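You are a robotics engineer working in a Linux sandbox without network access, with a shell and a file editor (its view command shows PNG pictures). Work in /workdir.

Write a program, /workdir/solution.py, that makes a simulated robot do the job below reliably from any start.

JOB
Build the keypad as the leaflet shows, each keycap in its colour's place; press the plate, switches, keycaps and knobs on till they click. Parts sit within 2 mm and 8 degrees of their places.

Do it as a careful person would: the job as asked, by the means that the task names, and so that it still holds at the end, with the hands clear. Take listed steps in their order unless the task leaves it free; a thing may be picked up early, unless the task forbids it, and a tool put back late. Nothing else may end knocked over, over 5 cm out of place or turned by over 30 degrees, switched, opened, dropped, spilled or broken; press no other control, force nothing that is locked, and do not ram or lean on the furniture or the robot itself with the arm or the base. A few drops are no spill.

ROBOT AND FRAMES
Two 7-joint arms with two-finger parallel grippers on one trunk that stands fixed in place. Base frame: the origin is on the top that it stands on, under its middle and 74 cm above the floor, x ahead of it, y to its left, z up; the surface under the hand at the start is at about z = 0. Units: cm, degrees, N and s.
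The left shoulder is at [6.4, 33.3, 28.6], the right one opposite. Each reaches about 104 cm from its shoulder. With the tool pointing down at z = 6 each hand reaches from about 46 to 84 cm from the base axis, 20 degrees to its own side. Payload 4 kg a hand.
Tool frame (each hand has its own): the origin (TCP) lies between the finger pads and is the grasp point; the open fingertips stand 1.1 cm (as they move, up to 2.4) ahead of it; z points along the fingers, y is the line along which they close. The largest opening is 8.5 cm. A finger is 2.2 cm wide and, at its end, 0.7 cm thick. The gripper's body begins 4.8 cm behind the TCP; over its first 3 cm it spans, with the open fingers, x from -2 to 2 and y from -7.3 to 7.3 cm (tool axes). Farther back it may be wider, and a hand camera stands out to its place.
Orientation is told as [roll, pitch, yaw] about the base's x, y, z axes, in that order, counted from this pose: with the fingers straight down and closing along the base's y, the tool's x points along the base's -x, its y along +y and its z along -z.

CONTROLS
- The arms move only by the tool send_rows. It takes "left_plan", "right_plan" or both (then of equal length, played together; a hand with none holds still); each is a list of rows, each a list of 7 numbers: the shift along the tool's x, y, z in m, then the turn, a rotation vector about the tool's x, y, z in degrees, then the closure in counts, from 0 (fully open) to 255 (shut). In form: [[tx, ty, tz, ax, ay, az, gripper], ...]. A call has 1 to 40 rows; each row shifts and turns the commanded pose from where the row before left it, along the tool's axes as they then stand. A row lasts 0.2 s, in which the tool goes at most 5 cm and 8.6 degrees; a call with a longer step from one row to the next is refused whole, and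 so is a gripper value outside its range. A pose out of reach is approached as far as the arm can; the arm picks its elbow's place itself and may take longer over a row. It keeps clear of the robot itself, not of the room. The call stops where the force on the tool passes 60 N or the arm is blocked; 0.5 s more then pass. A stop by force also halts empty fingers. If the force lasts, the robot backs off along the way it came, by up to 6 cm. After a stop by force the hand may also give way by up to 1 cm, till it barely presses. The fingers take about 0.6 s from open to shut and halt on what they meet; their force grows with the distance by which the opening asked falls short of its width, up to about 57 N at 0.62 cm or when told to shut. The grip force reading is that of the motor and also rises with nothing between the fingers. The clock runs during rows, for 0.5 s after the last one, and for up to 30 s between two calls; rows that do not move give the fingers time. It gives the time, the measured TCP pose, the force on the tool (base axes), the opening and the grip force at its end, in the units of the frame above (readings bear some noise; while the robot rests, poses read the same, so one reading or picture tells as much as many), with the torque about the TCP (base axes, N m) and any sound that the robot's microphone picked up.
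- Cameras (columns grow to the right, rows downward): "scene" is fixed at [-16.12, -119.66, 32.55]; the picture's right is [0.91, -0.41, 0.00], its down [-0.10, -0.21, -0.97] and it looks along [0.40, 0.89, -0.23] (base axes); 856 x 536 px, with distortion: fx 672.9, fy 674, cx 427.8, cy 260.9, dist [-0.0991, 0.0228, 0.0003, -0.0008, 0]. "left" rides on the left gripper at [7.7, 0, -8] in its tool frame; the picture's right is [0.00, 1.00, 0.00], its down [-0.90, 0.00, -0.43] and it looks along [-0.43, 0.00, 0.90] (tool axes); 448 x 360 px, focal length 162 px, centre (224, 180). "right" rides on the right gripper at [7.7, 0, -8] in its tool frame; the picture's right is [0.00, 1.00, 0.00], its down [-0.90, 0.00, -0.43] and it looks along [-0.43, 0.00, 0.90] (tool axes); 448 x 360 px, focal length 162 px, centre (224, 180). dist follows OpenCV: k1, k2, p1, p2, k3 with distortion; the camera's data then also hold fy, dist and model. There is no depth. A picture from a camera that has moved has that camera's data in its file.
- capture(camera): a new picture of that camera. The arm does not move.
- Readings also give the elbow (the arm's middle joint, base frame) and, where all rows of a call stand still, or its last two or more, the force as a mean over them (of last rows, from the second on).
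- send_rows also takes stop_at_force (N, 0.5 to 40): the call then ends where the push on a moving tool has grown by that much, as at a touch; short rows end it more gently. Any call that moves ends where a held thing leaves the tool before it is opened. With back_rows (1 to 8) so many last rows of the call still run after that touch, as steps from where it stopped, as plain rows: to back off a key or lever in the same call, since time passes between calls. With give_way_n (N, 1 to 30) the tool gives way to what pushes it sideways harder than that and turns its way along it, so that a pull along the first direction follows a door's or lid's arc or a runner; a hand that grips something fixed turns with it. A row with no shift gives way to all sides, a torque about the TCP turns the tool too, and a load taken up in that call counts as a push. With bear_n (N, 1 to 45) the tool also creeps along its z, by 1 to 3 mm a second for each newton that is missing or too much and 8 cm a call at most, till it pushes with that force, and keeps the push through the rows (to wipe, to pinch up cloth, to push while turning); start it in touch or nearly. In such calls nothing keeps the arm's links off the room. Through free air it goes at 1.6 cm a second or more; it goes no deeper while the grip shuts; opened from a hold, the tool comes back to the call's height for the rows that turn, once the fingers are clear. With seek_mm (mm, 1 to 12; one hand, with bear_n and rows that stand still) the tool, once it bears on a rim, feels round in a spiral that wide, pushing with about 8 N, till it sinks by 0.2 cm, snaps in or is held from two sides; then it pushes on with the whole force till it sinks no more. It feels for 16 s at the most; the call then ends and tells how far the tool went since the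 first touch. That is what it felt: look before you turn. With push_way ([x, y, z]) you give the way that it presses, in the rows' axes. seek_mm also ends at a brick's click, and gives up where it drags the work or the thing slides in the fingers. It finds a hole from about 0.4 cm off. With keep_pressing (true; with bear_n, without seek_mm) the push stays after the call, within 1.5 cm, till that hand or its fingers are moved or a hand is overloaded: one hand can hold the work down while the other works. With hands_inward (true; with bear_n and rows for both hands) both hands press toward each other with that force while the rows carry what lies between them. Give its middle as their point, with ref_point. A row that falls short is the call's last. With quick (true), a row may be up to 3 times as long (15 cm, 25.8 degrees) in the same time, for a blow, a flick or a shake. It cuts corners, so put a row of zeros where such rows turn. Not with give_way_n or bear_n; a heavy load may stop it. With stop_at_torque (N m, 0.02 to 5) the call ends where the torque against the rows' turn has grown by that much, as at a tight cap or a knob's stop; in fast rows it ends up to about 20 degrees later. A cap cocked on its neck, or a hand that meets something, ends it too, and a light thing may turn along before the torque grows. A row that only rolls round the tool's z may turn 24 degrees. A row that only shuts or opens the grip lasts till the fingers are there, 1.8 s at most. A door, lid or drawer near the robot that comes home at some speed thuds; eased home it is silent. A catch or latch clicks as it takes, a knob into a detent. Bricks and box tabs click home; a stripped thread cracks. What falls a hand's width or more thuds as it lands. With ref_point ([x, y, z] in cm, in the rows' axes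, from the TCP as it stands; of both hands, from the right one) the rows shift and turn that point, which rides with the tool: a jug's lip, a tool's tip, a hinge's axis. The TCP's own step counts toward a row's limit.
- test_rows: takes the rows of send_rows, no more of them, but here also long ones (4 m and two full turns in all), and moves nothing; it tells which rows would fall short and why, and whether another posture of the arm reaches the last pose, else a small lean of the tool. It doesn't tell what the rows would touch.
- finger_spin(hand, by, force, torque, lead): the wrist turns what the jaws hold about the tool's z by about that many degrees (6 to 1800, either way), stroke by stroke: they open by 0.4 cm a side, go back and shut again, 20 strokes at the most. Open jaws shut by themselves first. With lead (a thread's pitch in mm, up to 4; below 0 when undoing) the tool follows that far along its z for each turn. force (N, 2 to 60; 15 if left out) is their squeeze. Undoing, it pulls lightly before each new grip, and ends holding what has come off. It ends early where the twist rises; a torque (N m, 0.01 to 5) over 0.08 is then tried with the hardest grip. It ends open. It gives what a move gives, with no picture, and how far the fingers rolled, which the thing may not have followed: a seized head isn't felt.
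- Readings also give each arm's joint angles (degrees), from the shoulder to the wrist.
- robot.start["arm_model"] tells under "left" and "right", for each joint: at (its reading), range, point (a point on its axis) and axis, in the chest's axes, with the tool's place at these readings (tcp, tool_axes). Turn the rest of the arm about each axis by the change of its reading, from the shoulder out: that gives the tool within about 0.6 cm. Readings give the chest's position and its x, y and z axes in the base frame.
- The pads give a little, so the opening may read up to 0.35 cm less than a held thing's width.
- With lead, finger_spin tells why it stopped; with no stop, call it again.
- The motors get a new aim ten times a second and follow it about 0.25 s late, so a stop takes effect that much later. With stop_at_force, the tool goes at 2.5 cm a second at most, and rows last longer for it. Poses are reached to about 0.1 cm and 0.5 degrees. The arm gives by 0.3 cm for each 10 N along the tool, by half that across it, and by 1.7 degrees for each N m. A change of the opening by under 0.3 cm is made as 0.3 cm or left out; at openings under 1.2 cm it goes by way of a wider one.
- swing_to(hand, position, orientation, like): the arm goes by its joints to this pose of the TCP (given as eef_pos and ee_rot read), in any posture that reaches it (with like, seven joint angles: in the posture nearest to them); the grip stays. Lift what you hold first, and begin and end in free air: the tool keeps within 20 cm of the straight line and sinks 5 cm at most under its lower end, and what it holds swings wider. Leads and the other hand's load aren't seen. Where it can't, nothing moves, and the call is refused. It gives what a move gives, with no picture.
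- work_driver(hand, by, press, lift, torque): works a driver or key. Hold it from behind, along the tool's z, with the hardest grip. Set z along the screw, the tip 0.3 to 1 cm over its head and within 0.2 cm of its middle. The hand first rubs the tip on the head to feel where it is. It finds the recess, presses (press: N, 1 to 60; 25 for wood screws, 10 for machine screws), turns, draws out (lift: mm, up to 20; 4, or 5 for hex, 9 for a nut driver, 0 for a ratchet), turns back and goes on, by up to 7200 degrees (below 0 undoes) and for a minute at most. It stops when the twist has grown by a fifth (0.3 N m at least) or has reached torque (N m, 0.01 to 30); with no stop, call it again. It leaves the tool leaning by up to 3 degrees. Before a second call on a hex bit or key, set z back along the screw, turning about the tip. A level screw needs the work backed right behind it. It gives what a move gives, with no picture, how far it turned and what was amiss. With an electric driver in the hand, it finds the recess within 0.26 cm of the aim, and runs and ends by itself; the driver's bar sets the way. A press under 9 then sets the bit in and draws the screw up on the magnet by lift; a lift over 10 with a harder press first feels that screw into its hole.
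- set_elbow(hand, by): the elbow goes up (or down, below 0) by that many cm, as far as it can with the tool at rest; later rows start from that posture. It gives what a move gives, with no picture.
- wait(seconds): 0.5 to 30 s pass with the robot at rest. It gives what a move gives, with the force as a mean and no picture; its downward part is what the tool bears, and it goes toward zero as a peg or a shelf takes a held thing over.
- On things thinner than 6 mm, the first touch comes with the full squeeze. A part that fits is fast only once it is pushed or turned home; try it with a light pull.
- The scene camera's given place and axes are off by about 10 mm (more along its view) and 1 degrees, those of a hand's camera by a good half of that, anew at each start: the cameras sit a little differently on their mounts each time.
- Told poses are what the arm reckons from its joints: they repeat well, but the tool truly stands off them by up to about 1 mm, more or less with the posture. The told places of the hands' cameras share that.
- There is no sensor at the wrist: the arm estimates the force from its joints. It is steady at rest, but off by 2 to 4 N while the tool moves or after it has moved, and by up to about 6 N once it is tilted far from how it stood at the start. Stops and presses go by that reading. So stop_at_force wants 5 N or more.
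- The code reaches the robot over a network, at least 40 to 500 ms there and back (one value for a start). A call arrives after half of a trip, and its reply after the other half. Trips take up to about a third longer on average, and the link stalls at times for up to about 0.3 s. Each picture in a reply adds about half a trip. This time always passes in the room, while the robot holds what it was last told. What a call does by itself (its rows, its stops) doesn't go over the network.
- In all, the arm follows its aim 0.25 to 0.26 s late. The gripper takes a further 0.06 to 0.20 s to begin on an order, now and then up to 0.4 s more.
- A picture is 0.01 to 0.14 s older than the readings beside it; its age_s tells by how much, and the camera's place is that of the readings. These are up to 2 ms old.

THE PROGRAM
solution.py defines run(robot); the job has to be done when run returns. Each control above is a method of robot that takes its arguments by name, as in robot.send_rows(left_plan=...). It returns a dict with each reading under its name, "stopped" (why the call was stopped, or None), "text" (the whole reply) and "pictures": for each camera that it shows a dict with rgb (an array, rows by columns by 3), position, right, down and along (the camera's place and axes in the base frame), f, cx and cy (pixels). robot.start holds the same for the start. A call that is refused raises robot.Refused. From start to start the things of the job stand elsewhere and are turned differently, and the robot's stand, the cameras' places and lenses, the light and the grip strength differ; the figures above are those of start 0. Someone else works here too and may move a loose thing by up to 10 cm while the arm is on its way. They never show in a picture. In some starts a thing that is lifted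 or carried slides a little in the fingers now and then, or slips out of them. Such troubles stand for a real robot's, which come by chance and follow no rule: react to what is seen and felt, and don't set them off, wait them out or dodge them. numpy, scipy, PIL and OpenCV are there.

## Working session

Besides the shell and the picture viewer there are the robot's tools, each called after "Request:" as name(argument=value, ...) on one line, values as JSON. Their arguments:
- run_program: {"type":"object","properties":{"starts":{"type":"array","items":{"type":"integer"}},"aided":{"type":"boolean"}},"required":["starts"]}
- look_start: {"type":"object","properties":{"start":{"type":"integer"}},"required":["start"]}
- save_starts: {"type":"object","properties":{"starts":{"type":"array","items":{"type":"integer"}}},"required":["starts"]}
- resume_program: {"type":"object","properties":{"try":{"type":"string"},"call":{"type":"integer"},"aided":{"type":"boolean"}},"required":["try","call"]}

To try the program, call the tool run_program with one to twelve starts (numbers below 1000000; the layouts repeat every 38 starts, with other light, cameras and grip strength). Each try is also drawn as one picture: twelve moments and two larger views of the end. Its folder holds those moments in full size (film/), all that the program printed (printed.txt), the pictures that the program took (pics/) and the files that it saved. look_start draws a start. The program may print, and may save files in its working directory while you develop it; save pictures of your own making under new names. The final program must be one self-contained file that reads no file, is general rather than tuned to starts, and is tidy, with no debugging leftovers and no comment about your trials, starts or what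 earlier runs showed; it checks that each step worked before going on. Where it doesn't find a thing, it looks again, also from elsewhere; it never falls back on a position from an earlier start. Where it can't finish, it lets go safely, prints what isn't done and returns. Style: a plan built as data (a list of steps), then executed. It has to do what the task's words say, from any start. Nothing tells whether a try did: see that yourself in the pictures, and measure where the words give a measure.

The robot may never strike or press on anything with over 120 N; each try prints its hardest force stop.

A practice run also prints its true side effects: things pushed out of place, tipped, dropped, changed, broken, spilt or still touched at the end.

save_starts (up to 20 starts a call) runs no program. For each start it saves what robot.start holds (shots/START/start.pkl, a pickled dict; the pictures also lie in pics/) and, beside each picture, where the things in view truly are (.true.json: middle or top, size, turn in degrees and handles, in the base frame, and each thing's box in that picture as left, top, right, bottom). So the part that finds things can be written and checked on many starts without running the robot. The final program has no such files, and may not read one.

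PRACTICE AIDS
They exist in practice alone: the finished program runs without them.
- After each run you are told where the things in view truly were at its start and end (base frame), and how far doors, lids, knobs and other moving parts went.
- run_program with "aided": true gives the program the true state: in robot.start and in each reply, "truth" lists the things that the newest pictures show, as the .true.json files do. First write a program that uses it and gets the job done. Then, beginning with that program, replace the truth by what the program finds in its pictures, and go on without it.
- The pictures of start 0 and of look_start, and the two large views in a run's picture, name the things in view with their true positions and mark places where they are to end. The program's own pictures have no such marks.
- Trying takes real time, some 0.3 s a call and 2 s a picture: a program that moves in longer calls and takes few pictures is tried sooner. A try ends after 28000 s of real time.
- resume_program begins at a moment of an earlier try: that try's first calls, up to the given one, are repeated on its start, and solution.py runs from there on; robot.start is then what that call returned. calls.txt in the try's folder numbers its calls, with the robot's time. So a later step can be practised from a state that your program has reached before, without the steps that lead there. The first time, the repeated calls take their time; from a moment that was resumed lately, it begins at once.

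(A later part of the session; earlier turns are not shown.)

Request:
run_program(starts=[91,97,101,98,100,102,103,104,105,106,109,94], aided=true)

```text
start 91: the program ran to its end; ended at 1690 s after 794 calls; force stops 0; side effects: none; picture: runs/038_start91/film.png
truly, at the start (base frame, cm): keypad circuit board middle [31.3, -30.4, 3.5], turned -90.0 degrees; switch plate middle [31.3, -55.6, 2.5], turned -90.0 degrees; key switch middle [14.8, -34.4, 0.7], turned -72.0 degrees; key switch middle [19.4, -18.8, 2.5], turned -63.0 degrees; key switch middle [15.2, -17.3, 1.0], turned 54.0 degrees; key switch middle [20.5, -24.6, 1.8], turned 177.0 degrees; key switch middle [24.3, -8.8, 0.7], turned 180.0 degrees; key switch middle [24.5, -26.0, 2.2], turned -90.0 degrees; square keycap middle [23.4, -61.7, 1.6], turned 29.0 degrees; square keycap middle [16.1, -44.5, 1.6], turned -86.0 degrees; square keycap middle [16.3, -66.3, 1.6], turned 3.0 degrees; square keycap middle [15.0, -49.9, 0.6], turned -96.0 degrees; square keycap middle [30.8, -42.7, 1.6], turned -47.0 degrees; square keycap middle [26.8, -41.1, 1.6], turned 10.0 degrees; encoder knob middle [31.7, -11.8, 1.9], turned 44.0 degrees; encoder knob middle [18.1, -76.3, 1.2], turned 159.0 degrees
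truly, at the end (base frame, cm): keypad circuit board middle [21.7, -43.1, 3.5], turned -90.0 degrees; switch plate middle [21.7, -43.0, 2.6], turned -90.0 degrees; key switch middle [21.7, -48.3, 3.0], turned 90.0 degrees; key switch middle [21.7, -46.2, 3.0], turned -90.0 degrees; square keycap middle [21.7, -37.8, 4.1], turned 90.0 degrees; square keycap middle [21.7, -39.9, 4.1], turned -90.0 degrees; square keycap middle [21.7, -42.0, 4.1], turned 90.0 degrees; square keycap middle [21.7, -44.1, 4.1], turned 180.0 degrees; square keycap middle [21.7, -46.2, 4.1], turned -90.0 degrees; square keycap middle [21.7, -48.3, 4.1], turned -90.0 degrees; encoder knob middle [21.8, -34.9, 4.4], turned 67.0 degrees; encoder knob middle [21.7, -51.3, 4.4], turned -23.0 degrees; address label middle [19.8, -85.5, 7.5], turned -90.0 degrees; label feeder middle [24.6, -85.5, 3.8], turned -90.0 degrees; badge tin middle [27.0, -3.0, 0.9], turned -100.0 degrees; dice pack middle [19.0, -3.0, 0.9], turned -86.0 degrees
switch at +3.2: the switch doesn't sit right
switch at +3.2: the switch doesn't click
the keypad is built
calls 788 shots 119 sim 1690 cpu 236 real 2336

start 97: the program ran to its end; ended at 1359 s after 625 calls; force stops 0; side effects: none; picture: runs/038_start97/film.png
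truly, at the start (base frame, cm): keypad circuit board middle [31.3, -30.4, 3.5], turned -90.0 degrees; switch plate middle [31.3, -55.6, 2.5], turned -90.0 degrees; key switch middle [11.8, -52.9, 0.8], turned -4.0 degrees; key switch middle [35.6, -10.1, 0.8], turned -25.0 degrees; key switch middle [27.6, -14.8, 1.9], turned 86.0 degrees; key switch middle [24.2, -28.6, 1.9], turned -165.0 degrees; key switch middle [26.7, -40.1, 1.9], turned 139.0 degrees; square keycap middle [23.4, -73.9, 1.6], turned 140.0 degrees; square keycap middle [33.0, -68.8, 1.6], turned 24.0 degrees; square keycap middle [18.9, -60.3, 1.6], turned -147.0 degrees; square keycap middle [26.9, -64.6, 1.6], turned -150.0 degrees; square keycap middle [16.4, -56.2, 1.6], turned 92.0 degrees; square keycap middle [26.9, -56.0, 1.6], turned -176.0 degrees; encoder knob middle [27.8, -9.8, 1.3], turned -4.0 degrees; encoder knob middle [25.7, -60.0, 1.9], turned 111.0 degrees; address label middle [19.8, -85.5, 7.5], turned -90.0 degrees
truly, at the end (base frame, cm): keypad circuit board middle [21.6, -43.1, 3.5], turned -90.0 degrees; switch plate middle [21.6, -43.1, 2.6], turned -90.0 degrees; key switch middle [21.6, -48.4, 3.0], turned 0.0 degrees; key switch middle [21.6, -40.0, 3.0], turned -90.0 degrees; key switch middle [21.6, -42.1, 3.0], turned 90.0 degrees; key switch middle [21.6, -46.3, 3.0], turned 90.0 degrees; key switch middle [21.6, -37.9, 3.0], turned -90.0 degrees; square keycap middle [21.6, -37.9, 4.1], turned -90.0 degrees; square keycap middle [21.6, -40.0, 4.1], turned 90.0 degrees; square keycap middle [21.6, -42.1, 4.1], turned -90.0 degrees; square keycap middle [21.6, -44.2, 4.1], turned 0.0 degrees; square keycap middle [21.6, -46.3, 4.1], turned 0.0 degrees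; square keycap middle [21.6, -48.4, 4.1], turned 180.0 degrees; encoder knob middle [21.6, -34.9, 4.4], turned 24.0 degrees; encoder knob middle [21.6, -51.3, 4.4], turned -165.0 degrees; address label middle [19.8, -85.5, 7.5], turned -90.0 degrees
plate: it slips out of the fingers
the keypad is built
calls 622 shots 102 sim 1359 cpu 183 real 1976

start 101: the program ran to its end; ended at 1416 s after 722 calls; force stops 0; side effects: none; picture: runs/038_start101/film.png
truly, at the start (base frame, cm): keypad circuit board middle [31.3, -30.4, 3.5], turned -90.0 degrees; switch plate middle [31.3, -55.6, 2.5], turned -90.0 degrees; key switch middle [15.0, -19.5, 0.7], turned -6.0 degrees; key switch middle [33.4, -8.8, 0.9], turned 54.0 degrees; key switch middle [20.8, -28.1, 1.9], turned -124.0 degrees; key switch middle [32.4, -14.3, 1.9], turned -43.0 degrees; key switch middle [30.5, -4.5, 0.8], turned 29.0 degrees; key switch middle [17.4, -9.4, 0.9], turned 90.0 degrees; square keycap middle [26.8, -47.6, 1.6], turned 164.0 degrees; square keycap middle [36.2, -67.2, 1.0], turned 140.0 degrees; square keycap middle [23.1, -64.9, 1.6], turned 60.0 degrees; square keycap middle [27.4, -56.4, 1.6], turned 36.0 degrees; square keycap middle [29.5, -42.9, 1.6], turned 74.0 degrees; square keycap middle [30.0, -67.9, 1.6], turned -160.0 degrees; encoder knob middle [23.0, -10.1, 1.0], turned 2.0 degrees; encoder knob middle [28.5, -71.8, 1.9], turned 37.0 degrees
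truly, at the end (base frame, cm): keypad circuit board middle [21.7, -43.1, 3.5], turned -90.0 degrees; switch plate middle [21.7, -43.1, 2.6], turned -90.0 degrees; key switch middle [21.7, -48.4, 3.0], turned 0.0 degrees; key switch middle [21.7, -37.9, 3.0], turned -90.0 degrees; key switch middle [21.7, -46.3, 3.0], turned -180.0 degrees; key switch middle [21.7, -44.2, 3.0], turned -90.0 degrees; key switch middle [21.7, -42.1, 3.0], turned -180.0 degrees; key switch middle [21.7, -40.0, 3.0], turned 90.0 degrees; square keycap middle [21.7, -37.9, 4.1], turned 180.0 degrees; square keycap middle [21.7, -40.0, 4.1], turned 90.0 degrees; square keycap middle [21.7, -42.1, 4.1], turned 90.0 degrees; square keycap middle [21.7, -44.2, 4.1], turned 90.0 degrees; square keycap middle [21.7, -46.3, 4.1], turned 91.0 degrees; square keycap middle [21.7, -48.4, 4.1], turned -179.0 degrees; encoder knob middle [21.7, -51.3, 4.4], turned 99.0 degrees; encoder knob middle [21.7, -34.9, 4.4], turned 156.0 degrees
the keypad is built
calls 719 shots 113 sim 1416 cpu 231 real 2110

start 98: the program ran to its end; ended at 1962 s after 866 calls; force stops 0; side effects: none; picture: runs/038_start98/film.png
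truly, at the start (base frame, cm): keypad circuit board middle [31.3, -30.4, 3.5], turned -90.0 degrees; switch plate middle [31.3, -55.6, 2.5], turned -90.0 degrees; key switch middle [20.6, -8.1, 0.9], turned -46.0 degrees; key switch middle [26.6, -41.0, 1.9], turned -176.0 degrees; key switch middle [17.2, -8.0, 0.9], turned -107.0 degrees; key switch middle [26.9, -11.3, 1.9], turned -49.0 degrees; key switch middle [33.2, -9.5, 0.9], turned 8.0 degrees; key switch middle [24.3, -29.2, 1.9], turned -169.0 degrees; square keycap middle [22.2, -77.0, 0.6], turned -21.0 degrees; square keycap middle [13.2, -44.0, 0.6], turned -88.0 degrees; square keycap middle [17.6, -73.2, 1.6], turned 12.0 degrees; square keycap middle [15.1, -64.9, 0.6], turned 91.0 degrees; square keycap middle [26.7, -35.3, 1.6], turned -42.0 degrees; square keycap middle [27.5, -44.4, 1.6], turned 111.0 degrees; encoder knob middle [36.2, -17.1, 1.2], turned 93.0 degrees; encoder knob middle [26.9, -70.3, 1.9], turned 82.0 degrees
truly, at the end (base frame, cm): keypad circuit board middle [21.7, -43.1, 3.5], turned -90.0 degrees; switch plate middle [21.7, -43.1, 2.6], turned -90.0 degrees; key switch middle [21.7, -46.2, 3.0], turned -90.0 degrees; key switch middle [21.7, -42.0, 3.0], turned 180.0 degrees; key switch middle [21.7, -48.3, 3.0], turned 0.0 degrees; key switch middle [21.7, -44.1, 3.0], turned 180.0 degrees; square keycap middle [21.7, -37.8, 4.1], turned -180.0 degrees; square keycap middle [21.7, -39.9, 4.1], turned -90.0 degrees; square keycap middle [21.7, -42.0, 4.1], turned 90.0 degrees; square keycap middle [21.7, -44.1, 4.1], turned -180.0 degrees; square keycap middle [21.7, -46.2, 4.1], turned -90.0 degrees; square keycap middle [21.7, -48.3, 4.1], turned 90.0 degrees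; encoder knob middle [21.7, -34.9, 4.4], turned -168.0 degrees; encoder knob middle [21.7, -51.3, 4.4], turned 171.0 degrees; address label middle [19.8, -85.5, 7.5], turned -90.0 degrees; label feeder middle [24.6, -85.5, 3.8], turned -90.0 degrees
circuit board: it slips out of the fingers
plate: it slips out of the fingers
switch at +1.1: it slips out of the fingers
the keypad is built
calls 861 shots 137 sim 1962 cpu 299 real 2589

start 100: the program ran to its end; ended at 1762 s after 787 calls; force stops 0; side effects: none; picture: runs/038_start100/film.png
truly, at the start (base frame, cm): keypad circuit board middle [31.3, -30.4, 3.5], turned -90.0 degrees; switch plate middle [31.3, -55.6, 2.5], turned -90.0 degrees; key switch middle [33.5, -16.4, 1.9], turned 113.0 degrees; key switch middle [28.5, -11.3, 1.9], turned -31.0 degrees; key switch middle [11.4, -48.9, 0.8], turned -84.0 degrees; key switch middle [17.5, -28.9, 1.9], turned -48.0 degrees; key switch middle [26.5, -29.4, 1.9], turned -165.0 degrees; key switch middle [35.7, -10.1, 0.9], turned -9.0 degrees; square keycap middle [16.1, -51.1, 1.6], turned 100.0 degrees; square keycap middle [31.3, -40.8, 1.6], turned -81.0 degrees; square keycap middle [22.8, -66.3, 1.6], turned -90.0 degrees; square keycap middle [31.2, -74.2, 1.6], turned 92.0 degrees; square keycap middle [14.4, -53.3, 0.9], turned -116.0 degrees; square keycap middle [22.9, -58.8, 1.6], turned 8.0 degrees; encoder knob middle [18.2, -9.1, 0.9], turned -94.0 degrees; encoder knob middle [17.4, -64.1, 1.9], turned 50.0 degrees
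truly, at the end (base frame, cm): keypad circuit board middle [21.6, -43.1, 3.5], turned -90.0 degrees; switch plate middle [21.6, -43.1, 2.6], turned -90.0 degrees; key switch middle [21.6, -46.3, 3.0], turned 0.0 degrees; key switch middle [21.6, -40.0, 3.0], turned 0.0 degrees; key switch middle [21.6, -48.4, 3.0], turned 0.0 degrees; key switch middle [21.6, -42.1, 3.0], turned 0.0 degrees; key switch middle [21.6, -44.2, 3.0], turned -180.0 degrees; key switch middle [21.6, -37.9, 3.0], turned -180.0 degrees; square keycap middle [21.6, -37.9, 4.1], turned 90.0 degrees; square keycap middle [21.6, -40.0, 4.1], turned -89.0 degrees; square keycap middle [21.6, -42.1, 4.1], turned -90.0 degrees; square keycap middle [21.6, -44.2, 4.1], turned 90.0 degrees; square keycap middle [21.6, -46.3, 4.1], turned 0.0 degrees; square keycap middle [21.6, -48.4, 4.1], turned 0.0 degrees; encoder knob middle [21.6, -34.9, 4.4], turned 117.0 degrees; encoder knob middle [21.6, -51.3, 4.4], turned 141.0 degrees
switch at +1.1: it slips out of the fingers
purple keycap at -3.2: the keycap doesn't go in
the keypad is built
calls 785 shots 125 sim 1762 cpu 238 real 2313

start 102: the program ran to its end; ended at 1841 s after 834 calls; force stops 0; side effects: none; picture: runs/038_start102/film.png
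truly, at the start (base frame, cm): keypad circuit board middle [31.3, -30.4, 3.5], turned -90.0 degrees; switch plate middle [31.3, -55.6, 2.5], turned -90.0 degrees; key switch middle [22.3, -27.4, 1.7], turned 121.0 degrees; key switch middle [14.1, -29.3, 0.7], turned -86.0 degrees; key switch middle [26.4, -32.4, 1.9], turned -90.0 degrees; key switch middle [18.3, -12.5, 1.9], turned -93.0 degrees; key switch middle [17.3, -20.3, 1.9], turned -150.0 degrees; key switch middle [19.4, -7.5, 0.9], turned 123.0 degrees; square keycap middle [28.6, -70.0, 1.6], turned -62.0 degrees; square keycap middle [31.3, -43.5, 1.6], turned -20.0 degrees; square keycap middle [15.5, -56.5, 1.2], turned 120.0 degrees; square keycap middle [16.4, -68.0, 1.6], turned -37.0 degrees; square keycap middle [26.3, -52.2, 1.6], turned 96.0 degrees; square keycap middle [36.2, -70.6, 0.6], turned -87.0 degrees; encoder knob middle [22.8, -22.8, 1.9], turned 119.0 degrees; encoder knob middle [23.2, -76.5, 1.0], turned 179.0 degrees
truly, at the end (base frame, cm): keypad circuit board middle [21.7, -43.1, 3.5], turned -90.0 degrees; switch plate middle [21.7, -43.1, 2.6], turned -90.0 degrees; key switch middle [21.7, -46.2, 3.0], turned 180.0 degrees; key switch middle [21.7, -48.3, 3.0], turned 0.0 degrees; key switch middle [21.7, -44.1, 3.0], turned 90.0 degrees; key switch middle [21.7, -42.0, 3.0], turned 0.0 degrees; square keycap middle [21.7, -37.8, 4.1], turned 0.0 degrees; square keycap middle [21.7, -39.9, 4.1], turned 179.0 degrees; square keycap middle [21.7, -42.0, 4.1], turned 90.0 degrees; square keycap middle [21.7, -44.1, 4.1], turned 0.0 degrees; square keycap middle [21.7, -46.2, 4.1], turned 1.0 degrees; square keycap middle [21.7, -48.3, 4.1], turned 0.0 degrees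; encoder knob middle [21.7, -34.9, 4.4], turned 63.0 degrees; encoder knob middle [21.6, -51.3, 4.4], turned 123.0 degrees; address label middle [19.8, -85.5, 7.5], turned -90.0 degrees; label feeder middle [24.6, -85.5, 3.8], turned -90.0 degrees
switch at +5.2: the left arm falls short
yellow keycap at +3.2: the right arm falls short
the keypad is built
calls 826 shots 132 sim 1840 cpu 252 real 2563

start 103: the program ran to its end; ended at 1823 s after 727 calls; force stops 0; side effects: none; picture: runs/038_start103/film.png
truly, at the start (base frame, cm): keypad circuit board middle [31.3, -30.4, 3.5], turned -90.0 degrees; switch plate middle [31.3, -55.6, 2.5], turned -90.0 degrees; key switch middle [15.0, -26.3, 0.9], turned 89.0 degrees; key switch middle [19.3, -8.5, 0.9], turned 80.0 degrees; key switch middle [16.9, -20.3, 1.7], turned 162.0 degrees; key switch middle [22.8, -8.4, 0.9], turned 11.0 degrees; key switch middle [24.2, -12.2, 1.9], turned 67.0 degrees; key switch middle [26.6, -42.2, 1.9], turned 108.0 degrees; square keycap middle [33.9, -72.0, 1.6], turned -111.0 degrees; square keycap middle [15.6, -78.1, 0.6], turned -8.0 degrees; square keycap middle [20.0, -69.6, 1.6], turned 167.0 degrees; square keycap middle [25.6, -65.9, 1.6], turned 27.0 degrees; square keycap middle [27.3, -56.6, 1.6], turned 115.0 degrees; square keycap middle [17.9, -61.7, 1.6], turned -94.0 degrees; encoder knob middle [29.7, -12.4, 1.9], turned 97.0 degrees; encoder knob middle [20.7, -76.1, 0.9], turned -34.0 degrees
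truly, at the end (base frame, cm): keypad circuit board middle [21.7, -43.0, 3.5], turned -90.0 degrees; switch plate middle [21.7, -43.0, 2.6], turned -90.0 degrees; key switch middle [21.7, -42.0, 3.0], turned 180.0 degrees; key switch middle [21.7, -37.8, 3.0], turned -90.0 degrees; key switch middle [7.0, -27.2, 0.7], turned 110.0 degrees; key switch middle [21.7, -46.2, 3.0], turned 90.0 degrees; key switch middle [21.7, -39.9, 3.0], turned 180.0 degrees; key switch middle [21.7, -44.1, 3.0], turned 0.0 degrees; square keycap middle [33.9, -72.0, 1.6], turned -111.0 degrees; square keycap middle [15.6, -78.1, 0.6], turned -8.0 degrees; square keycap middle [20.0, -69.6, 1.6], turned 167.0 degrees; square keycap middle [25.6, -65.9, 1.6], turned 27.0 degrees; square keycap middle [27.3, -56.6, 1.6], turned 115.0 degrees; square keycap middle [17.9, -61.7, 1.6], turned -94.0 degrees; encoder knob middle [29.7, -12.4, 1.9], turned 97.0 degrees; encoder knob middle [20.7, -76.1, 0.9], turned -34.0 degrees
switch at +5.2: the switch isn't where it should be
switch at -5.2: it slips out of the fingers
on the way to a view: the left arm falls short
on the way to a view: the left arm falls short
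on the way to a view: the left arm falls short
switch at -5.2: no hand gets at the switch
switch at -5.2: no hand gets at the switch
switch at -5.2: no hand gets at the switch
switch at -5.2: no hand gets at the switch
switch at -5.2: no hand gets at the switch
switch at -5.2: no hand gets at the switch
switch at -5.2: no hand gets at the switch
switch at -5.2: no hand gets at the switch
switch at -5.2: no hand gets at the switch
the switch at -5.2 can't be fitted
not done: switch at -5.2, green keycap at +5.2, yellow keycap at +3.2, red keycap at +1.1, blue keycap at -1.1, purple keycap at -3.2, orange keycap at -5.2, knob at +8.2, knob at -8.2
calls 723 shots 162 sim 1823 cpu 556 real 2414

start 104: the program ran to its end; ended at 1707 s after 770 calls; force stops 0; side effects: none; picture: runs/038_start104/film.png
truly, at the start (base frame, cm): keypad circuit board middle [31.3, -30.4, 3.5], turned -90.0 degrees; switch plate middle [31.3, -55.6, 2.5], turned -90.0 degrees; key switch middle [14.8, -18.3, 0.9], turned -46.0 degrees; key switch middle [18.0, -13.9, 1.9], turned -8.0 degrees; key switch middle [12.9, -34.5, 0.8], turned -25.0 degrees; key switch middle [31.6, -16.4, 1.9], turned 39.0 degrees; key switch middle [22.5, -13.0, 1.9], turned -176.0 degrees; key switch middle [23.0, -7.7, 0.8], turned -153.0 degrees; square keycap middle [15.1, -65.9, 1.0], turned -90.0 degrees; square keycap middle [27.2, -66.4, 1.6], turned -100.0 degrees; square keycap middle [14.8, -46.0, 1.0], turned 52.0 degrees; square keycap middle [28.0, -40.0, 1.6], turned -137.0 degrees; square keycap middle [30.9, -33.2, 1.6], turned -178.0 degrees; square keycap middle [16.9, -76.6, 0.6], turned -118.0 degrees; encoder knob middle [18.5, -29.0, 1.9], turned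 60.0 degrees; encoder knob middle [18.1, -56.8, 1.9], turned -116.0 degrees
truly, at the end (base frame, cm): keypad circuit board middle [21.8, -43.0, 3.5], turned -90.0 degrees; switch plate middle [21.8, -43.0, 2.6], turned -90.0 degrees; key switch middle [21.8, -46.2, 3.0], turned -180.0 degrees; key switch middle [21.8, -42.0, 3.0], turned -180.0 degrees; key switch middle [21.8, -48.3, 3.0], turned -90.0 degrees; key switch middle [21.8, -44.1, 3.0], turned -90.0 degrees; key switch middle [21.7, -39.9, 3.0], turned -180.0 degrees; key switch middle [21.7, -37.8, 3.0], turned 90.0 degrees; square keycap middle [21.7, -37.8, 4.1], turned 180.0 degrees; square keycap middle [21.7, -39.9, 4.1], turned 0.0 degrees; square keycap middle [21.8, -42.0, 4.1], turned 1.0 degrees; square keycap middle [21.8, -44.1, 4.1], turned 91.0 degrees; square keycap middle [21.8, -46.2, 4.1], turned -179.0 degrees; square keycap middle [21.8, -48.3, 4.1], turned 90.0 degrees; encoder knob middle [21.8, -34.8, 4.4], turned -30.0 degrees; encoder knob middle [21.8, -51.2, 4.4], turned -56.0 degrees
switch at -5.2: the right arm falls short
switch at -5.2: the right arm falls short
on the way to a view: the right arm falls short
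switch at -5.2: the right arm falls short
the keypad is built
calls 753 shots 139 sim 1707 cpu 277 real 2281

start 105: the program ran to its end; ended at 2667 s after 1072 calls; force stops 0; side effects: none; picture: runs/038_start105/film.png
truly, at the start (base frame, cm): keypad circuit board middle [31.3, -30.4, 3.5], turned -90.0 degrees; switch plate middle [31.3, -55.6, 2.5], turned -90.0 degrees; key switch middle [22.2, -11.9, 1.9], turned -9.0 degrees; key switch middle [16.7, -27.3, 1.9], turned -145.0 degrees; key switch middle [16.3, -49.6, 1.9], turned -51.0 degrees; key switch middle [13.1, -13.8, 0.7], turned 6.0 degrees; key switch middle [26.7, -17.4, 1.7], turned -105.0 degrees; key switch middle [17.6, -6.9, 0.7], turned 101.0 degrees; square keycap middle [18.0, -68.9, 1.6], turned 44.0 degrees; square keycap middle [30.1, -76.8, 0.9], turned -69.0 degrees; square keycap middle [34.8, -71.9, 1.6], turned 91.0 degrees; square keycap middle [19.4, -74.2, 1.6], turned 119.0 degrees; square keycap middle [24.5, -76.9, 0.6], turned 117.0 degrees; square keycap middle [31.1, -68.0, 1.6], turned 130.0 degrees; encoder knob middle [14.6, -18.9, 1.0], turned 91.0 degrees; encoder knob middle [23.2, -60.5, 1.9], turned -2.0 degrees
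truly, at the end (base frame, cm): keypad circuit board middle [21.7, -43.1, 3.5], turned -90.0 degrees; switch plate middle [21.7, -43.0, 2.6], turned -90.0 degrees; key switch middle [21.7, -44.1, 3.0], turned -90.0 degrees; square keycap middle [21.7, -37.8, 4.1], turned 91.0 degrees; square keycap middle [21.7, -39.9, 4.1], turned -90.0 degrees; square keycap middle [21.7, -42.0, 4.1], turned 90.0 degrees; square keycap middle [21.7, -44.1, 4.1], turned 90.0 degrees; square keycap middle [21.7, -46.2, 4.1], turned -89.0 degrees; square keycap middle [21.7, -48.3, 4.1], turned 180.0 degrees; encoder knob middle [21.7, -34.9, 4.4], turned 48.0 degrees; encoder knob middle [21.7, -51.3, 4.4], turned -47.0 degrees; address label middle [19.8, -85.5, 7.5], turned -90.0 degrees; label feeder middle [24.6, -85.5, 3.8], turned -90.0 degrees; badge tin middle [27.0, -3.0, 0.9], turned -100.0 degrees; dice pack middle [19.0, -3.0, 0.9], turned -86.0 degrees; keypad case middle [21.7, -43.0, 1.9], turned -90.0 degrees
knob at +8.2: the knob doesn't sit right
knob at +8.2: the fingers meet something by the knob
knob at -8.2: the knob isn't where it should be
knob at -8.2: the knob isn't where it should be
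knob at -8.2: the knob isn't where it should be
the keypad is built
calls 1060 shots 203 sim 2667 cpu 533 real 3336

start 106: the program ran to its end; ended at 1291 s after 670 calls; force stops 0; side effects: none; picture: runs/038_start106/film.png
truly, at the start (base frame, cm): keypad circuit board middle [31.3, -30.4, 3.5], turned -90.0 degrees; switch plate middle [31.3, -55.6, 2.5], turned -90.0 degrees; key switch middle [29.8, -9.8, 0.9], turned 161.0 degrees; key switch middle [23.4, -13.1, 1.9], turned -6.0 degrees; key switch middle [25.8, -25.6, 1.9], turned 82.0 degrees; key switch middle [27.0, -16.1, 1.9], turned -52.0 degrees; key switch middle [25.4, -29.1, 1.9], turned 90.0 degrees; key switch middle [20.3, -14.3, 1.9], turned -89.0 degrees; square keycap middle [28.4, -34.6, 1.6], turned -133.0 degrees; square keycap middle [19.5, -56.7, 1.6], turned -36.0 degrees; square keycap middle [19.7, -74.0, 1.6], turned -117.0 degrees; square keycap middle [32.5, -43.8, 1.6], turned 48.0 degrees; square keycap middle [19.3, -67.9, 1.6], turned 0.0 degrees; square keycap middle [27.0, -53.7, 1.6], turned 22.0 degrees; encoder knob middle [35.2, -8.4, 0.9], turned 168.0 degrees; encoder knob middle [14.8, -62.2, 0.9], turned 28.0 degrees
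truly, at the end (base frame, cm): keypad circuit board middle [21.7, -43.1, 3.5], turned -90.0 degrees; switch plate middle [21.7, -43.1, 2.6], turned -90.0 degrees; key switch middle [21.7, -40.0, 3.0], turned -90.0 degrees; key switch middle [21.7, -46.3, 3.0], turned -90.0 degrees; key switch middle [21.7, -44.2, 3.0], turned -180.0 degrees; key switch middle [21.7, -48.4, 3.0], turned 0.0 degrees; key switch middle [21.7, -42.1, 3.0], turned -180.0 degrees; square keycap middle [21.7, -37.9, 4.1], turned -180.0 degrees; square keycap middle [21.7, -40.0, 4.1], turned -1.0 degrees; square keycap middle [21.7, -42.1, 4.1], turned 90.0 degrees; square keycap middle [21.7, -44.2, 4.1], turned 90.0 degrees; square keycap middle [21.7, -46.3, 4.1], turned -90.0 degrees; square keycap middle [21.7, -48.4, 4.1], turned 90.0 degrees; encoder knob middle [21.7, -34.9, 4.4], turned -140.0 degrees; encoder knob middle [21.7, -51.3, 4.4], turned -57.0 degrees; address label middle [19.8, -85.5, 7.5], turned -90.0 degrees
plate: it slips out of the fingers
the keypad is built
calls 665 shots 105 sim 1291 cpu 178 real 1857

start 109: the program ran to its end; ended at 1849 s after 865 calls; force stops 0; side effects: none; picture: runs/038_start109/film.png
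truly, at the start (base frame, cm): keypad circuit board middle [31.3, -25.4, 3.5], turned -90.0 degrees; switch plate middle [31.3, -50.6, 2.5], turned -90.0 degrees; key switch middle [36.1, -7.7, 0.8], turned -105.0 degrees; key switch middle [30.4, -9.5, 1.9], turned -130.0 degrees; key switch middle [14.9, -3.0, 0.9], turned 135.0 degrees; key switch middle [23.1, -7.9, 1.9], turned -157.0 degrees; key switch middle [27.6, -2.8, 0.9], turned -28.0 degrees; key switch middle [22.1, -4.1, 0.9], turned -163.0 degrees; square keycap middle [15.2, -72.6, 0.6], turned -20.0 degrees; square keycap middle [23.8, -60.9, 1.6], turned 156.0 degrees; square keycap middle [24.5, -71.5, 0.9], turned -166.0 degrees; square keycap middle [28.0, -32.7, 1.6], turned -43.0 degrees; square keycap middle [27.0, -72.2, 0.6], turned 174.0 degrees; square keycap middle [24.4, -65.3, 1.6], turned -92.0 degrees; encoder knob middle [18.1, -24.3, 1.9], turned 116.0 degrees; encoder knob middle [31.5, -71.3, 1.0], turned 179.0 degrees
truly, at the end (base frame, cm): keypad circuit board middle [21.8, -38.1, 3.5], turned -90.0 degrees; switch plate middle [21.8, -38.1, 2.6], turned -90.0 degrees; key switch middle [21.8, -43.4, 3.0], turned -90.0 degrees; key switch middle [21.8, -41.3, 3.0], turned 90.0 degrees; square keycap middle [21.8, -32.9, 4.1], turned 0.0 degrees; square keycap middle [21.8, -35.0, 4.1], turned 1.0 degrees; square keycap middle [21.8, -37.1, 4.1], turned 1.0 degrees; square keycap middle [21.8, -39.2, 4.1], turned 0.0 degrees; square keycap middle [21.8, -41.3, 4.1], turned -180.0 degrees; square keycap middle [21.8, -43.4, 4.1], turned 90.0 degrees; encoder knob middle [21.8, -29.9, 4.4], turned 117.0 degrees; encoder knob middle [21.8, -46.3, 4.4], turned -12.0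 degrees; address label middle [19.8, -80.5, 7.5], turned -90.0 degrees; label feeder middle [24.6, -80.5, 3.8], turned -90.0 degrees; badge tin middle [27.0, 2.0, 0.9], turned -100.0 degrees; dice pack middle [19.0, 2.0, 0.9], turned -86.0 degrees
knob at -8.2: the fingers meet something by the knob
the keypad is built
calls 864 shots 134 sim 1849 cpu 320 real 2560

start 94: the program ran to its end; ended at 1632 s after 763 calls; force stops 0; side effects: none; picture: runs/038_start94/film.png
truly, at the start (base frame, cm): keypad circuit board middle [31.3, -30.4, 3.5], turned -90.0 degrees; switch plate middle [31.3, -55.6, 2.5], turned -90.0 degrees; key switch middle [21.2, -14.2, 1.9], turned 88.0 degrees; key switch middle [16.2, -30.5, 1.9], turned -46.0 degrees; key switch middle [24.3, -58.9, 1.9], turned -109.0 degrees; key switch middle [21.7, -8.7, 0.9], turned -14.0 degrees; key switch middle [34.9, -9.7, 0.9], turned 133.0 degrees; key switch middle [18.0, -12.3, 1.9], turned 51.0 degrees; square keycap middle [28.0, -52.6, 1.6], turned 152.0 degrees; square keycap middle [21.3, -62.9, 1.6], turned -123.0 degrees; square keycap middle [23.6, -74.8, 1.6], turned -99.0 degrees; square keycap middle [13.6, -53.2, 0.6], turned -179.0 degrees; square keycap middle [34.1, -77.5, 0.6], turned -71.0 degrees; encoder knob middle [36.3, -16.6, 1.0], turned 89.0 degrees; encoder knob middle [28.4, -74.5, 1.9], turned 173.0 degrees; badge tin middle [27.0, -3.0, 0.9], turned -100.0 degrees
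truly, at the end (base frame, cm): keypad circuit board middle [21.6, -43.0, 3.5], turned -90.0 degrees; switch plate middle [21.6, -43.0, 2.6], turned -90.0 degrees; key switch middle [21.7, -37.8, 3.0], turned 0.0 degrees; square keycap middle [21.7, -37.8, 4.1], turned 0.0 degrees; square keycap middle [21.7, -39.9, 4.1], turned 180.0 degrees; square keycap middle [21.7, -42.0, 4.1], turned 90.0 degrees; square keycap middle [21.6, -44.1, 4.1], turned 90.0 degrees; square keycap middle [21.6, -46.2, 4.1], turned 0.0 degrees; square keycap middle [21.6, -48.3, 4.1], turned 90.0 degrees; encoder knob middle [21.6, -51.2, 4.4], turned -50.0 degrees; encoder knob middle [21.6, -34.8, 4.4], turned 85.0 degrees; address label middle [19.8, -85.5, 7.5], turned -90.0 degrees; lead plug middle [16.3, 13.6, 0.7], turned -90.0 degrees; lead plug middle [16.3, 20.9, 0.7], turned -90.0 degrees; label feeder middle [24.6, -85.5, 3.8], turned -90.0 degrees; badge tin middle [27.0, -3.0, 0.9], turned -100.0 degrees
the keypad is built
calls 758 shots 136 sim 1632 cpu 251 real 2181
```

```bash
cd /workdir; cat lgs; ./lgs 038_start103 'switch at -5.2' 45 | cut -c1-230
```

```text
#!/bin/bash
# ./lgs run 'step text' lines [width]
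awk -v p="=========== $2" -v m=$3 'index($0,p){f=1} f{print; if(++n>m) exit}' runs/*$1/log.txt | grep -v "the force on the tool changed\|let_go\|aim_at_seat\|inspect inspect\|fit = " | sed 's/TRUE //; s/  */ /g; s/\[ /[/g' | cut -c1-${4:-170}
 368 780.4 fit =========== switch at -5.2
 375 791.6 inspect = True right [16.95 -20.29 1.77] t106 y-109 err [0.04 0.01 0.07] t107 y162.0 
 375 791.6 take left open 2.6 [16.04 -19.92 3.68] y161 l-6 s-2 -> [27.44 -26.2 3.49] y-90 l60 s0 release 40 rest 31
 382 821.5 measure = [16.87 -20.26 1.76] t106 y-29 err [-0.03 0.04 0.06] t107 y162.0 | moved [-0.08 0.03 -0. -0.54 0.14 -2.23] | gains [3.4 1.1] 
 384 825.3 feel = False off [-0.03 0.03 0.08] F [-0.1 -0.9 -0.2] w 2.55 
 386 827.7 take = opening 1.56 
 386 827.7 lay_down [27.43 -27.54 1.81]
 386 827.7 detour = 3 
 386 827.7 route = carry top 16 max 27 
 389 834.8 ! swing_to stopped (left hand): the held thing left the tool; the commanded pose is now the measured one
 389 834.8 TROUBLE in swing it slips out of the fingers 
 389 834.8 recover 
 398 846.2 detour = 3 
 403 855.7 search_round search [12.81 -22.5 1.77]
 403 855.7 detour = 3 
 411 870.1 detour = 3 
 417 877.8 take_stock = kn[30 -12 1] purple[27 -57 1] blue[26 -66 0] green[34 -72 1] orange[18 -62 3] kn[21 -76 5] yellow[16 -78 1] red[20 -70 2] sw[9 -27 36] purple?[26 
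 417 877.8 inspect = False left [12.81 -22.5 1.77] t106 y-24 err [3.81 4.3 0.97] t31 y109.0 (16s)
 419 887.3 detour = 3 
 427 903.7 inspect = True left [8.92 -26.91 0.79] t31 y-70 err [-0.09 -0.11 -0.01] t31 y109.0 (8s)
 434 935.6 inspect = False left [25.4 -5.03 2.65] t0 y0 (10s)
 444 956.7 inspect = False left [20.15 -6.53 3.25] t0 y0 (8s)
 450 974.8 inspect = True left [27.27 -56.37 1.55] t0 y25 err [-0.03 0.23 -0.06] t0 y115.0 (4s)
 454 984.5 inspect = True left [27.21 -56.53 1.55] t0 y-154 err [-0.09 0.07 -0.06] t0 y115.0 (5s)
 454 984.5 dislodge 
 455 1000.3 detour = 3 
 459 1010.3 feel = False off [-0.05 -0.03 -0.01] F [-2.5 -1.3 0.4] w 0.00 
 460 1013.1 feel = False off [-0.06 -0.07 0.05] F [0.5 -2.4 -0.4] w 0.00 
 461 1014.5 dislodge = True [6.84 -24.96 0.79] (10s)
 470 1032.9 detour = 3 
 474 1040.8 search_round search [6.84 -24.96 0.79]
 482 1058.6 detour = 4 
 487 1066.7 ! send_rows left hand out of reach, approached as far as the arm can: row 3 (row 3: the arm would meet the other arm; short by 1.7 cm and 0.0 degrees)
 487 1066.7 TROUBLE in travel the left arm falls short 
 487 1066.7 look = NO VIEW of [9.84 -27.96 1.5 ] 
 487 1066.7 detour = 4 
 492 1072.3 take_stock = kn[30 -12 1] purple[27 -57 0] blue[26 -66 0] green[34 -72 1] orange[18 -62 3] kn[21 -76 5] yellow[16 -78 1] red[20 -70 2] purple[27 -56 0] sw[9 -
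```

```bash
cd /workdir; for s in 102 104; do echo == $s; grep -B5 -A1 "TROUBLE.*falls short" runs/038_start$s/log.txt | cut -c1-250; done
```

```text
== 102
 154  398.1      aim_at_seat beside
 154  398.1        route = carry top 8 max 9 
 157  407.1       measure = [ 26.22 -37.73   6.5 ] t10 y-90 TRUE err [-0.08 -0.13  0.1 ] t8 y-90.0 | moved [ 0.01  0.    0.02 -8.88  3.05 -0.35] | gains [2.5 0.7] 
 157  407.1       sight_keypad = [ 21.62 -43.06   1.06] y-0.09 match 0.90 
 158  409.3      ! send_rows  left hand out of reach, approached as far as the arm can: row 3 (row 3: joint 4 at its end (1 is at the shoulder); short by 1.1 cm and 2.0 degrees)
 158  409.3      TROUBLE in insert the left arm falls short 
 158  409.3   recover 
--
 534 1157.1      aim_at_seat beside
 534 1157.1        route = carry top 8 max 8 
 537 1160.3       measure = [ 26.21 -39.83   6.01] t9 y91 TRUE err [ 0.01  0.07 -0.  ] t0 y1.0 | moved [-0.    0.02 -0.05  9.14  0.83  1.1 ] | gains [2.3 2. ] 
 537 1160.3       sight_keypad = [ 21.68 -43.03   1.05] y-0.38 match 0.96 
 540 1167.3       ! send_rows  right hand out of reach, approached as far as the arm can: row 1 (row 1: joint 4 at its end (1 is at the shoulder); short by 0.5 cm and 1.0 degrees)
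 540 1167.3       TROUBLE in reach the right arm falls short 
 540 1167.3   recover 
== 104
 321  665.3    take right open 2.1 [ 14.16 -35.03   2.74] y-25 l-37 s0 -> [ 30.47 -31.81   3.77] y90 l30 s-0 release 100 rest 110
 323  683.5       ! REFUSED swing_to it found no way there; nothing moved
 324  687.0        ! REFUSED swing_to it found no way there; nothing moved
 325  689.1         ! REFUSED swing_to it found no way there; nothing moved
 327  692.1      ! send_rows  right hand out of reach, approached as far as the arm can: row 1 (row 1: the arm would meet the robot's body; short by 2.0 cm and 0.0 degrees)
 327  692.1      TROUBLE in travel the right arm falls short 
 327  692.1   recover 
--
 336  735.4       ! REFUSED swing_to it found no way there; nothing moved
 337  740.9        ! REFUSED swing_to it found no way there; nothing moved
 338  744.0         ! REFUSED swing_to it found no way there; nothing moved
 338  744.0          ! REFUSED swing_to it found no way there; nothing moved
 339  745.4          ! send_rows  right hand out of reach, approached as far as the arm can: row 2 (row 2: the arm would meet the robot's body; short by 0.1 cm and 4.0 degrees)
 339  745.4          TROUBLE in swing the right arm falls short 
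 339  745.4   recover 
 339  745.4    inspect inspect switch [ 12.98 -34.48   0.8 ]
 340  746.7       ! send_rows  right hand out of reach, approached as far as the arm can: row 1 (row 1: the arm would meet the robot's body; short by 0.9 cm and 0.0 degrees)
 340  746.7       TROUBLE in travel the right arm falls short 
 340  746.7     look = NO VIEW of [ 12.98 -34.48   0.8 ] 
 347  782.5    inspect = True right [ 12.95 -34.47   0.81] t34 y-114 TRUE err [0.05 0.03 0.01] t31 y-25.0 
 347  782.5    take right open 2.1 [ 14.16 -34.97   2.78] y-24 l-36 s1 -> [ 30.47 -31.81   3.77] y90 l30 s-0 release 100 rest 110
 351  811.5      ! send_rows  right hand out of reach, approached as far as the arm can: row 1 (row 1: the arm would meet the robot's body; short by 1.1 cm and 0.0 degrees)
 351  811.5      TROUBLE in travel the right arm falls short 
 351  811.5   recover 
```

```bash
cd /workdir; cat t47.py; sed -n 1,40p t25.py | cut -c1-220; awk '$1>492' runs/038_start103/log.txt | grep -E "inspect =|dislodge =|short" | head -12 | cut -c1-220
```

```text
from d2 import *
import re
def bench(name):
    r=Run(name); L=open(r.dir+'/log.txt').read()
    last=int(re.search(r'(\d+) +[\d.]+ +map_out',L).group(1))
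    shots=[r.shot(d) for d in r.S if d['call']<=last][1:]
    for s in shots: s.hand.calibrated=True
    st=pickle.load(open('shots/0/start.pkl','rb'))
    class R: start=st
    sc=Scout(R); b=sc.bench; T={t['name']:t for d in r.S for t in d['truth'][::-1] if d['call']<=last}
    dy=5*(int(name.split('start')[1])%38==33)
    b.lay_out({'case':pose((21.7,-43+dy,1)),'circuit board':pose((31.3,-30.4+dy,2.2)),'plate':pose((31.3,-55.6+dy,2.2))})
    foot=b.map_out(shots)
    return r,shots,sc,foot,T
if __name__=='__main__':
  for name in sys.argv[1:]:
    r,shots,sc,foot,T=bench(name); b=sc.bench
    known=Room(b.leaflet()); lf=T.get('keypad leaflet',{})
    print(name,'foot',foot[:2,3],round(heading(foot[:3,0])),lf.get('centre'),lf.get('yaw'),[(p.round(1).tolist(),float(round(known.gap(p),1))) for p,_ in b.carve(shots,b.leaflet()).lumps() if known.gap(p)<1.5])
from dev import *
import json
from multiprocessing import Pool
cv2.setNumThreads(1)
class R: pass
PARKS={'left':pose((29,17,26),facing(90)),'right':pose((14,-68,26),facing(0))}
def world(st):
    r=R(); r.start=pickle.load(open('shots/%d/start.pkl'%st,'rb'))
    hands=[Hand(r,n,PARKS[n],[]) for n in('right','left')]
    b=Bench([h.chain.shoulder for h in hands]); dy=5 if st==33 else 0
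    b.lay_out({'case':pose((21.7,-43+dy,1)),'circuit board':pose((31.3,-30.4+dy,2.2)),'plate':pose((31.3,-55.6+dy,2.2))})
    T={}
    for f in glob.glob('shots/%d/pics/*.true.json'%st):
        d=json.load(open(f))
        for t in (d if isinstance(d,list) else d['things']): T[t['name'],tuple(t['centre'])]=t
    lf=([t for t in T.values() if t['name']=='keypad leaflet']+[{'centre':(0,-43.3+dy)}])[0]
    b.feet=[pose((35.4,lf["centre"][1],0))]
    K=pose((0,dy,0))
    b.others=[b.others[0],*around(b.kit,Carving.LOW,Carving.HIGH,CLUTTER),Box(K,(15.2,-92,0),(31.5,-79.2,7.8))]
    rng=np.random.default_rng(st); board=Room([b.top]+b.board+b.fixtures)
    for t in T.values():
        if t['name'] in KINDS:
            k=KINDS[t['name']]; c=np.array(t['centre']); tilt=t.get('tilt',0) or 0
            opts=[pose(c,turn(Z,t['yaw']+a)@turn(X,tilt)@turn(Z,ro)) for a in(0,90,180,270) for ro in((0,) if tilt in(0,31,75,90,93,107,113,118,136,180) else (0,15,30,45,60,75))]
            g=np.array([board.gap(apply(P,k.points)) for P in opts]); ok=np.flatnonzero(g>min(g.max()-.05,-.15))
            P=opts[rng.choice(ok)]
            if k is KNOB: P=level_roll(P)
            b.loose.append(Part(k,None,P))
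    return b,hands
def level_roll(P):
    return P@pose(R=turn(Z,heading(P[2,:2]))) if abs(P[2,2])<.99 else P
def desc(m):
    a=m.start@m.grip; g=m.goal@m.grip
    f=lambda T:'y%d l%d s%d'%(heading(T[:3,0]),np.degrees(np.arcsin(T[2,0])),np.degrees(np.arcsin(T[2,1])))
    return '%s o%.1f [%s]->[%s]%s'%(m.hand.name[0]+'*'*(m.hold is ANYHOW),m.opening,f(a),f(g),'' if m.rest is None else ' at %s rel %d rest %d drop %.1f'%(m.rest[:2,3].round(),tilt_of(m.goal),tilt_of(m.rest),apply(m.goal
KK=[None]
def job(st):
    b,hands=world(st); o=[]; t0=time.time(); ntr=0; rng=np.random.default_rng(st)
    steps=[(CIRCUIT_BOARD,0),(PLATE,0)]+[(SWITCH,y) for y in KEYS]+[(KEYCAP,y) for y in KEYS]+[(KNOB,y) for y in SHAFTS]
    for kind,y in steps:
 502 1095.6    inspect = True left [  8.88 -26.84   0.8 ] t32 y-68 TRUE err [-0.02 -0.04  0.  ] t31 y111.0 
 516 1157.0         ! send_rows  left hand out of reach, approached as far as the arm can: row 11 (row 11: the arm would meet the robot's body; short by 1.7 cm and 2.0 degrees)
 516 1157.0         TROUBLE in swing the left arm falls short 
 516 1157.0    inspect = False left [  3.63 -39.02   2.15] t0 y0 (9s)
 526 1193.6    inspect = False left [25.4  -5.78  3.25] t0 y0 (11s)
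 534 1219.8    inspect = False left [15.15 -6.78  3.25] t0 y0 (10s)
 545 1252.4    inspect = False left [18.15 -6.78  3.25] t0 y0 (10s)
 553 1291.8    dislodge = True [  6.43 -25.39   0.8 ] (10s)
 582 1353.3        ! send_rows  left hand out of reach, approached as far as the arm can: row 3 (row 3: the arm would meet the other arm; short by 2.1 cm and 0.0 degrees)
 582 1353.3        TROUBLE in travel the left arm falls short 
 587 1359.2    inspect = False left [  6.43 -25.39   0.8 ] t32 y-68 TRUE err [-0.57  1.81  0.1 ] t107 y110.0 (19s)
 599 1386.5    inspect = True left [  6.96 -27.25   0.76] t104 y-71 TRUE err [-0.04 -0.05  0.06] t107 y110.0 (7s)
```

```bash
cd /workdir; for d in runs/033_* runs/038_* runs/031_* runs/029_*; do grep -B3 "left the tool" $d/log.txt | grep -E "carry top|left the tool" | tail -8 | awk -v d=${d#runs/} '/carry/{c=$0} /left the tool/{print d, $1, $4, c; c=""}' | sed 's/  */ /g'; done; cat runs/038_*/log.txt | grep "carry top" | awk '{m=$NF; h[int(m/4)*4]++} END{for(k in h) print "max",k,h[k]}' | sort -k2n
```

```text
033_start40 402 send_rows 
033_start41 376 swing_to 372 800.4 route = carry top 8 max 20 
033_start41 566 send_rows 
033_start46 177 send_rows 
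038_start100 206 swing_to 204 489.3 route = carry top 8 max 9 
038_start103 389 swing_to 386 827.7 route = carry top 16 max 27 
038_start106 103 send_rows 
038_start97 104 send_rows 
038_start98 75 send_rows 
038_start98 121 send_rows 
038_start98 252 swing_to 250 564.8 route = carry top 9 max 9 
031_start1 100 send_rows 
031_start1 597 swing_to 595 1224.1 route = carry top 9 max 9 
031_start1 812 swing_to 809 1643.7 route = carry top 12 max 12 
031_start31 426 swing_to 424 956.0 route = carry top 9 max 9 
031_start35 295 send_rows 289 616.0 route = carry top 9 max 9 
031_start35 314 send_rows 
031_start4 72 send_rows 
031_start4 668 send_rows 
029_start20 376 send_rows 
029_start26 657 send_rows 
029_start28 265 send_rows 
max 4 10
max 8 97
max 12 70
max 16 7
max 20 4
max 24 7
max 28 1
```

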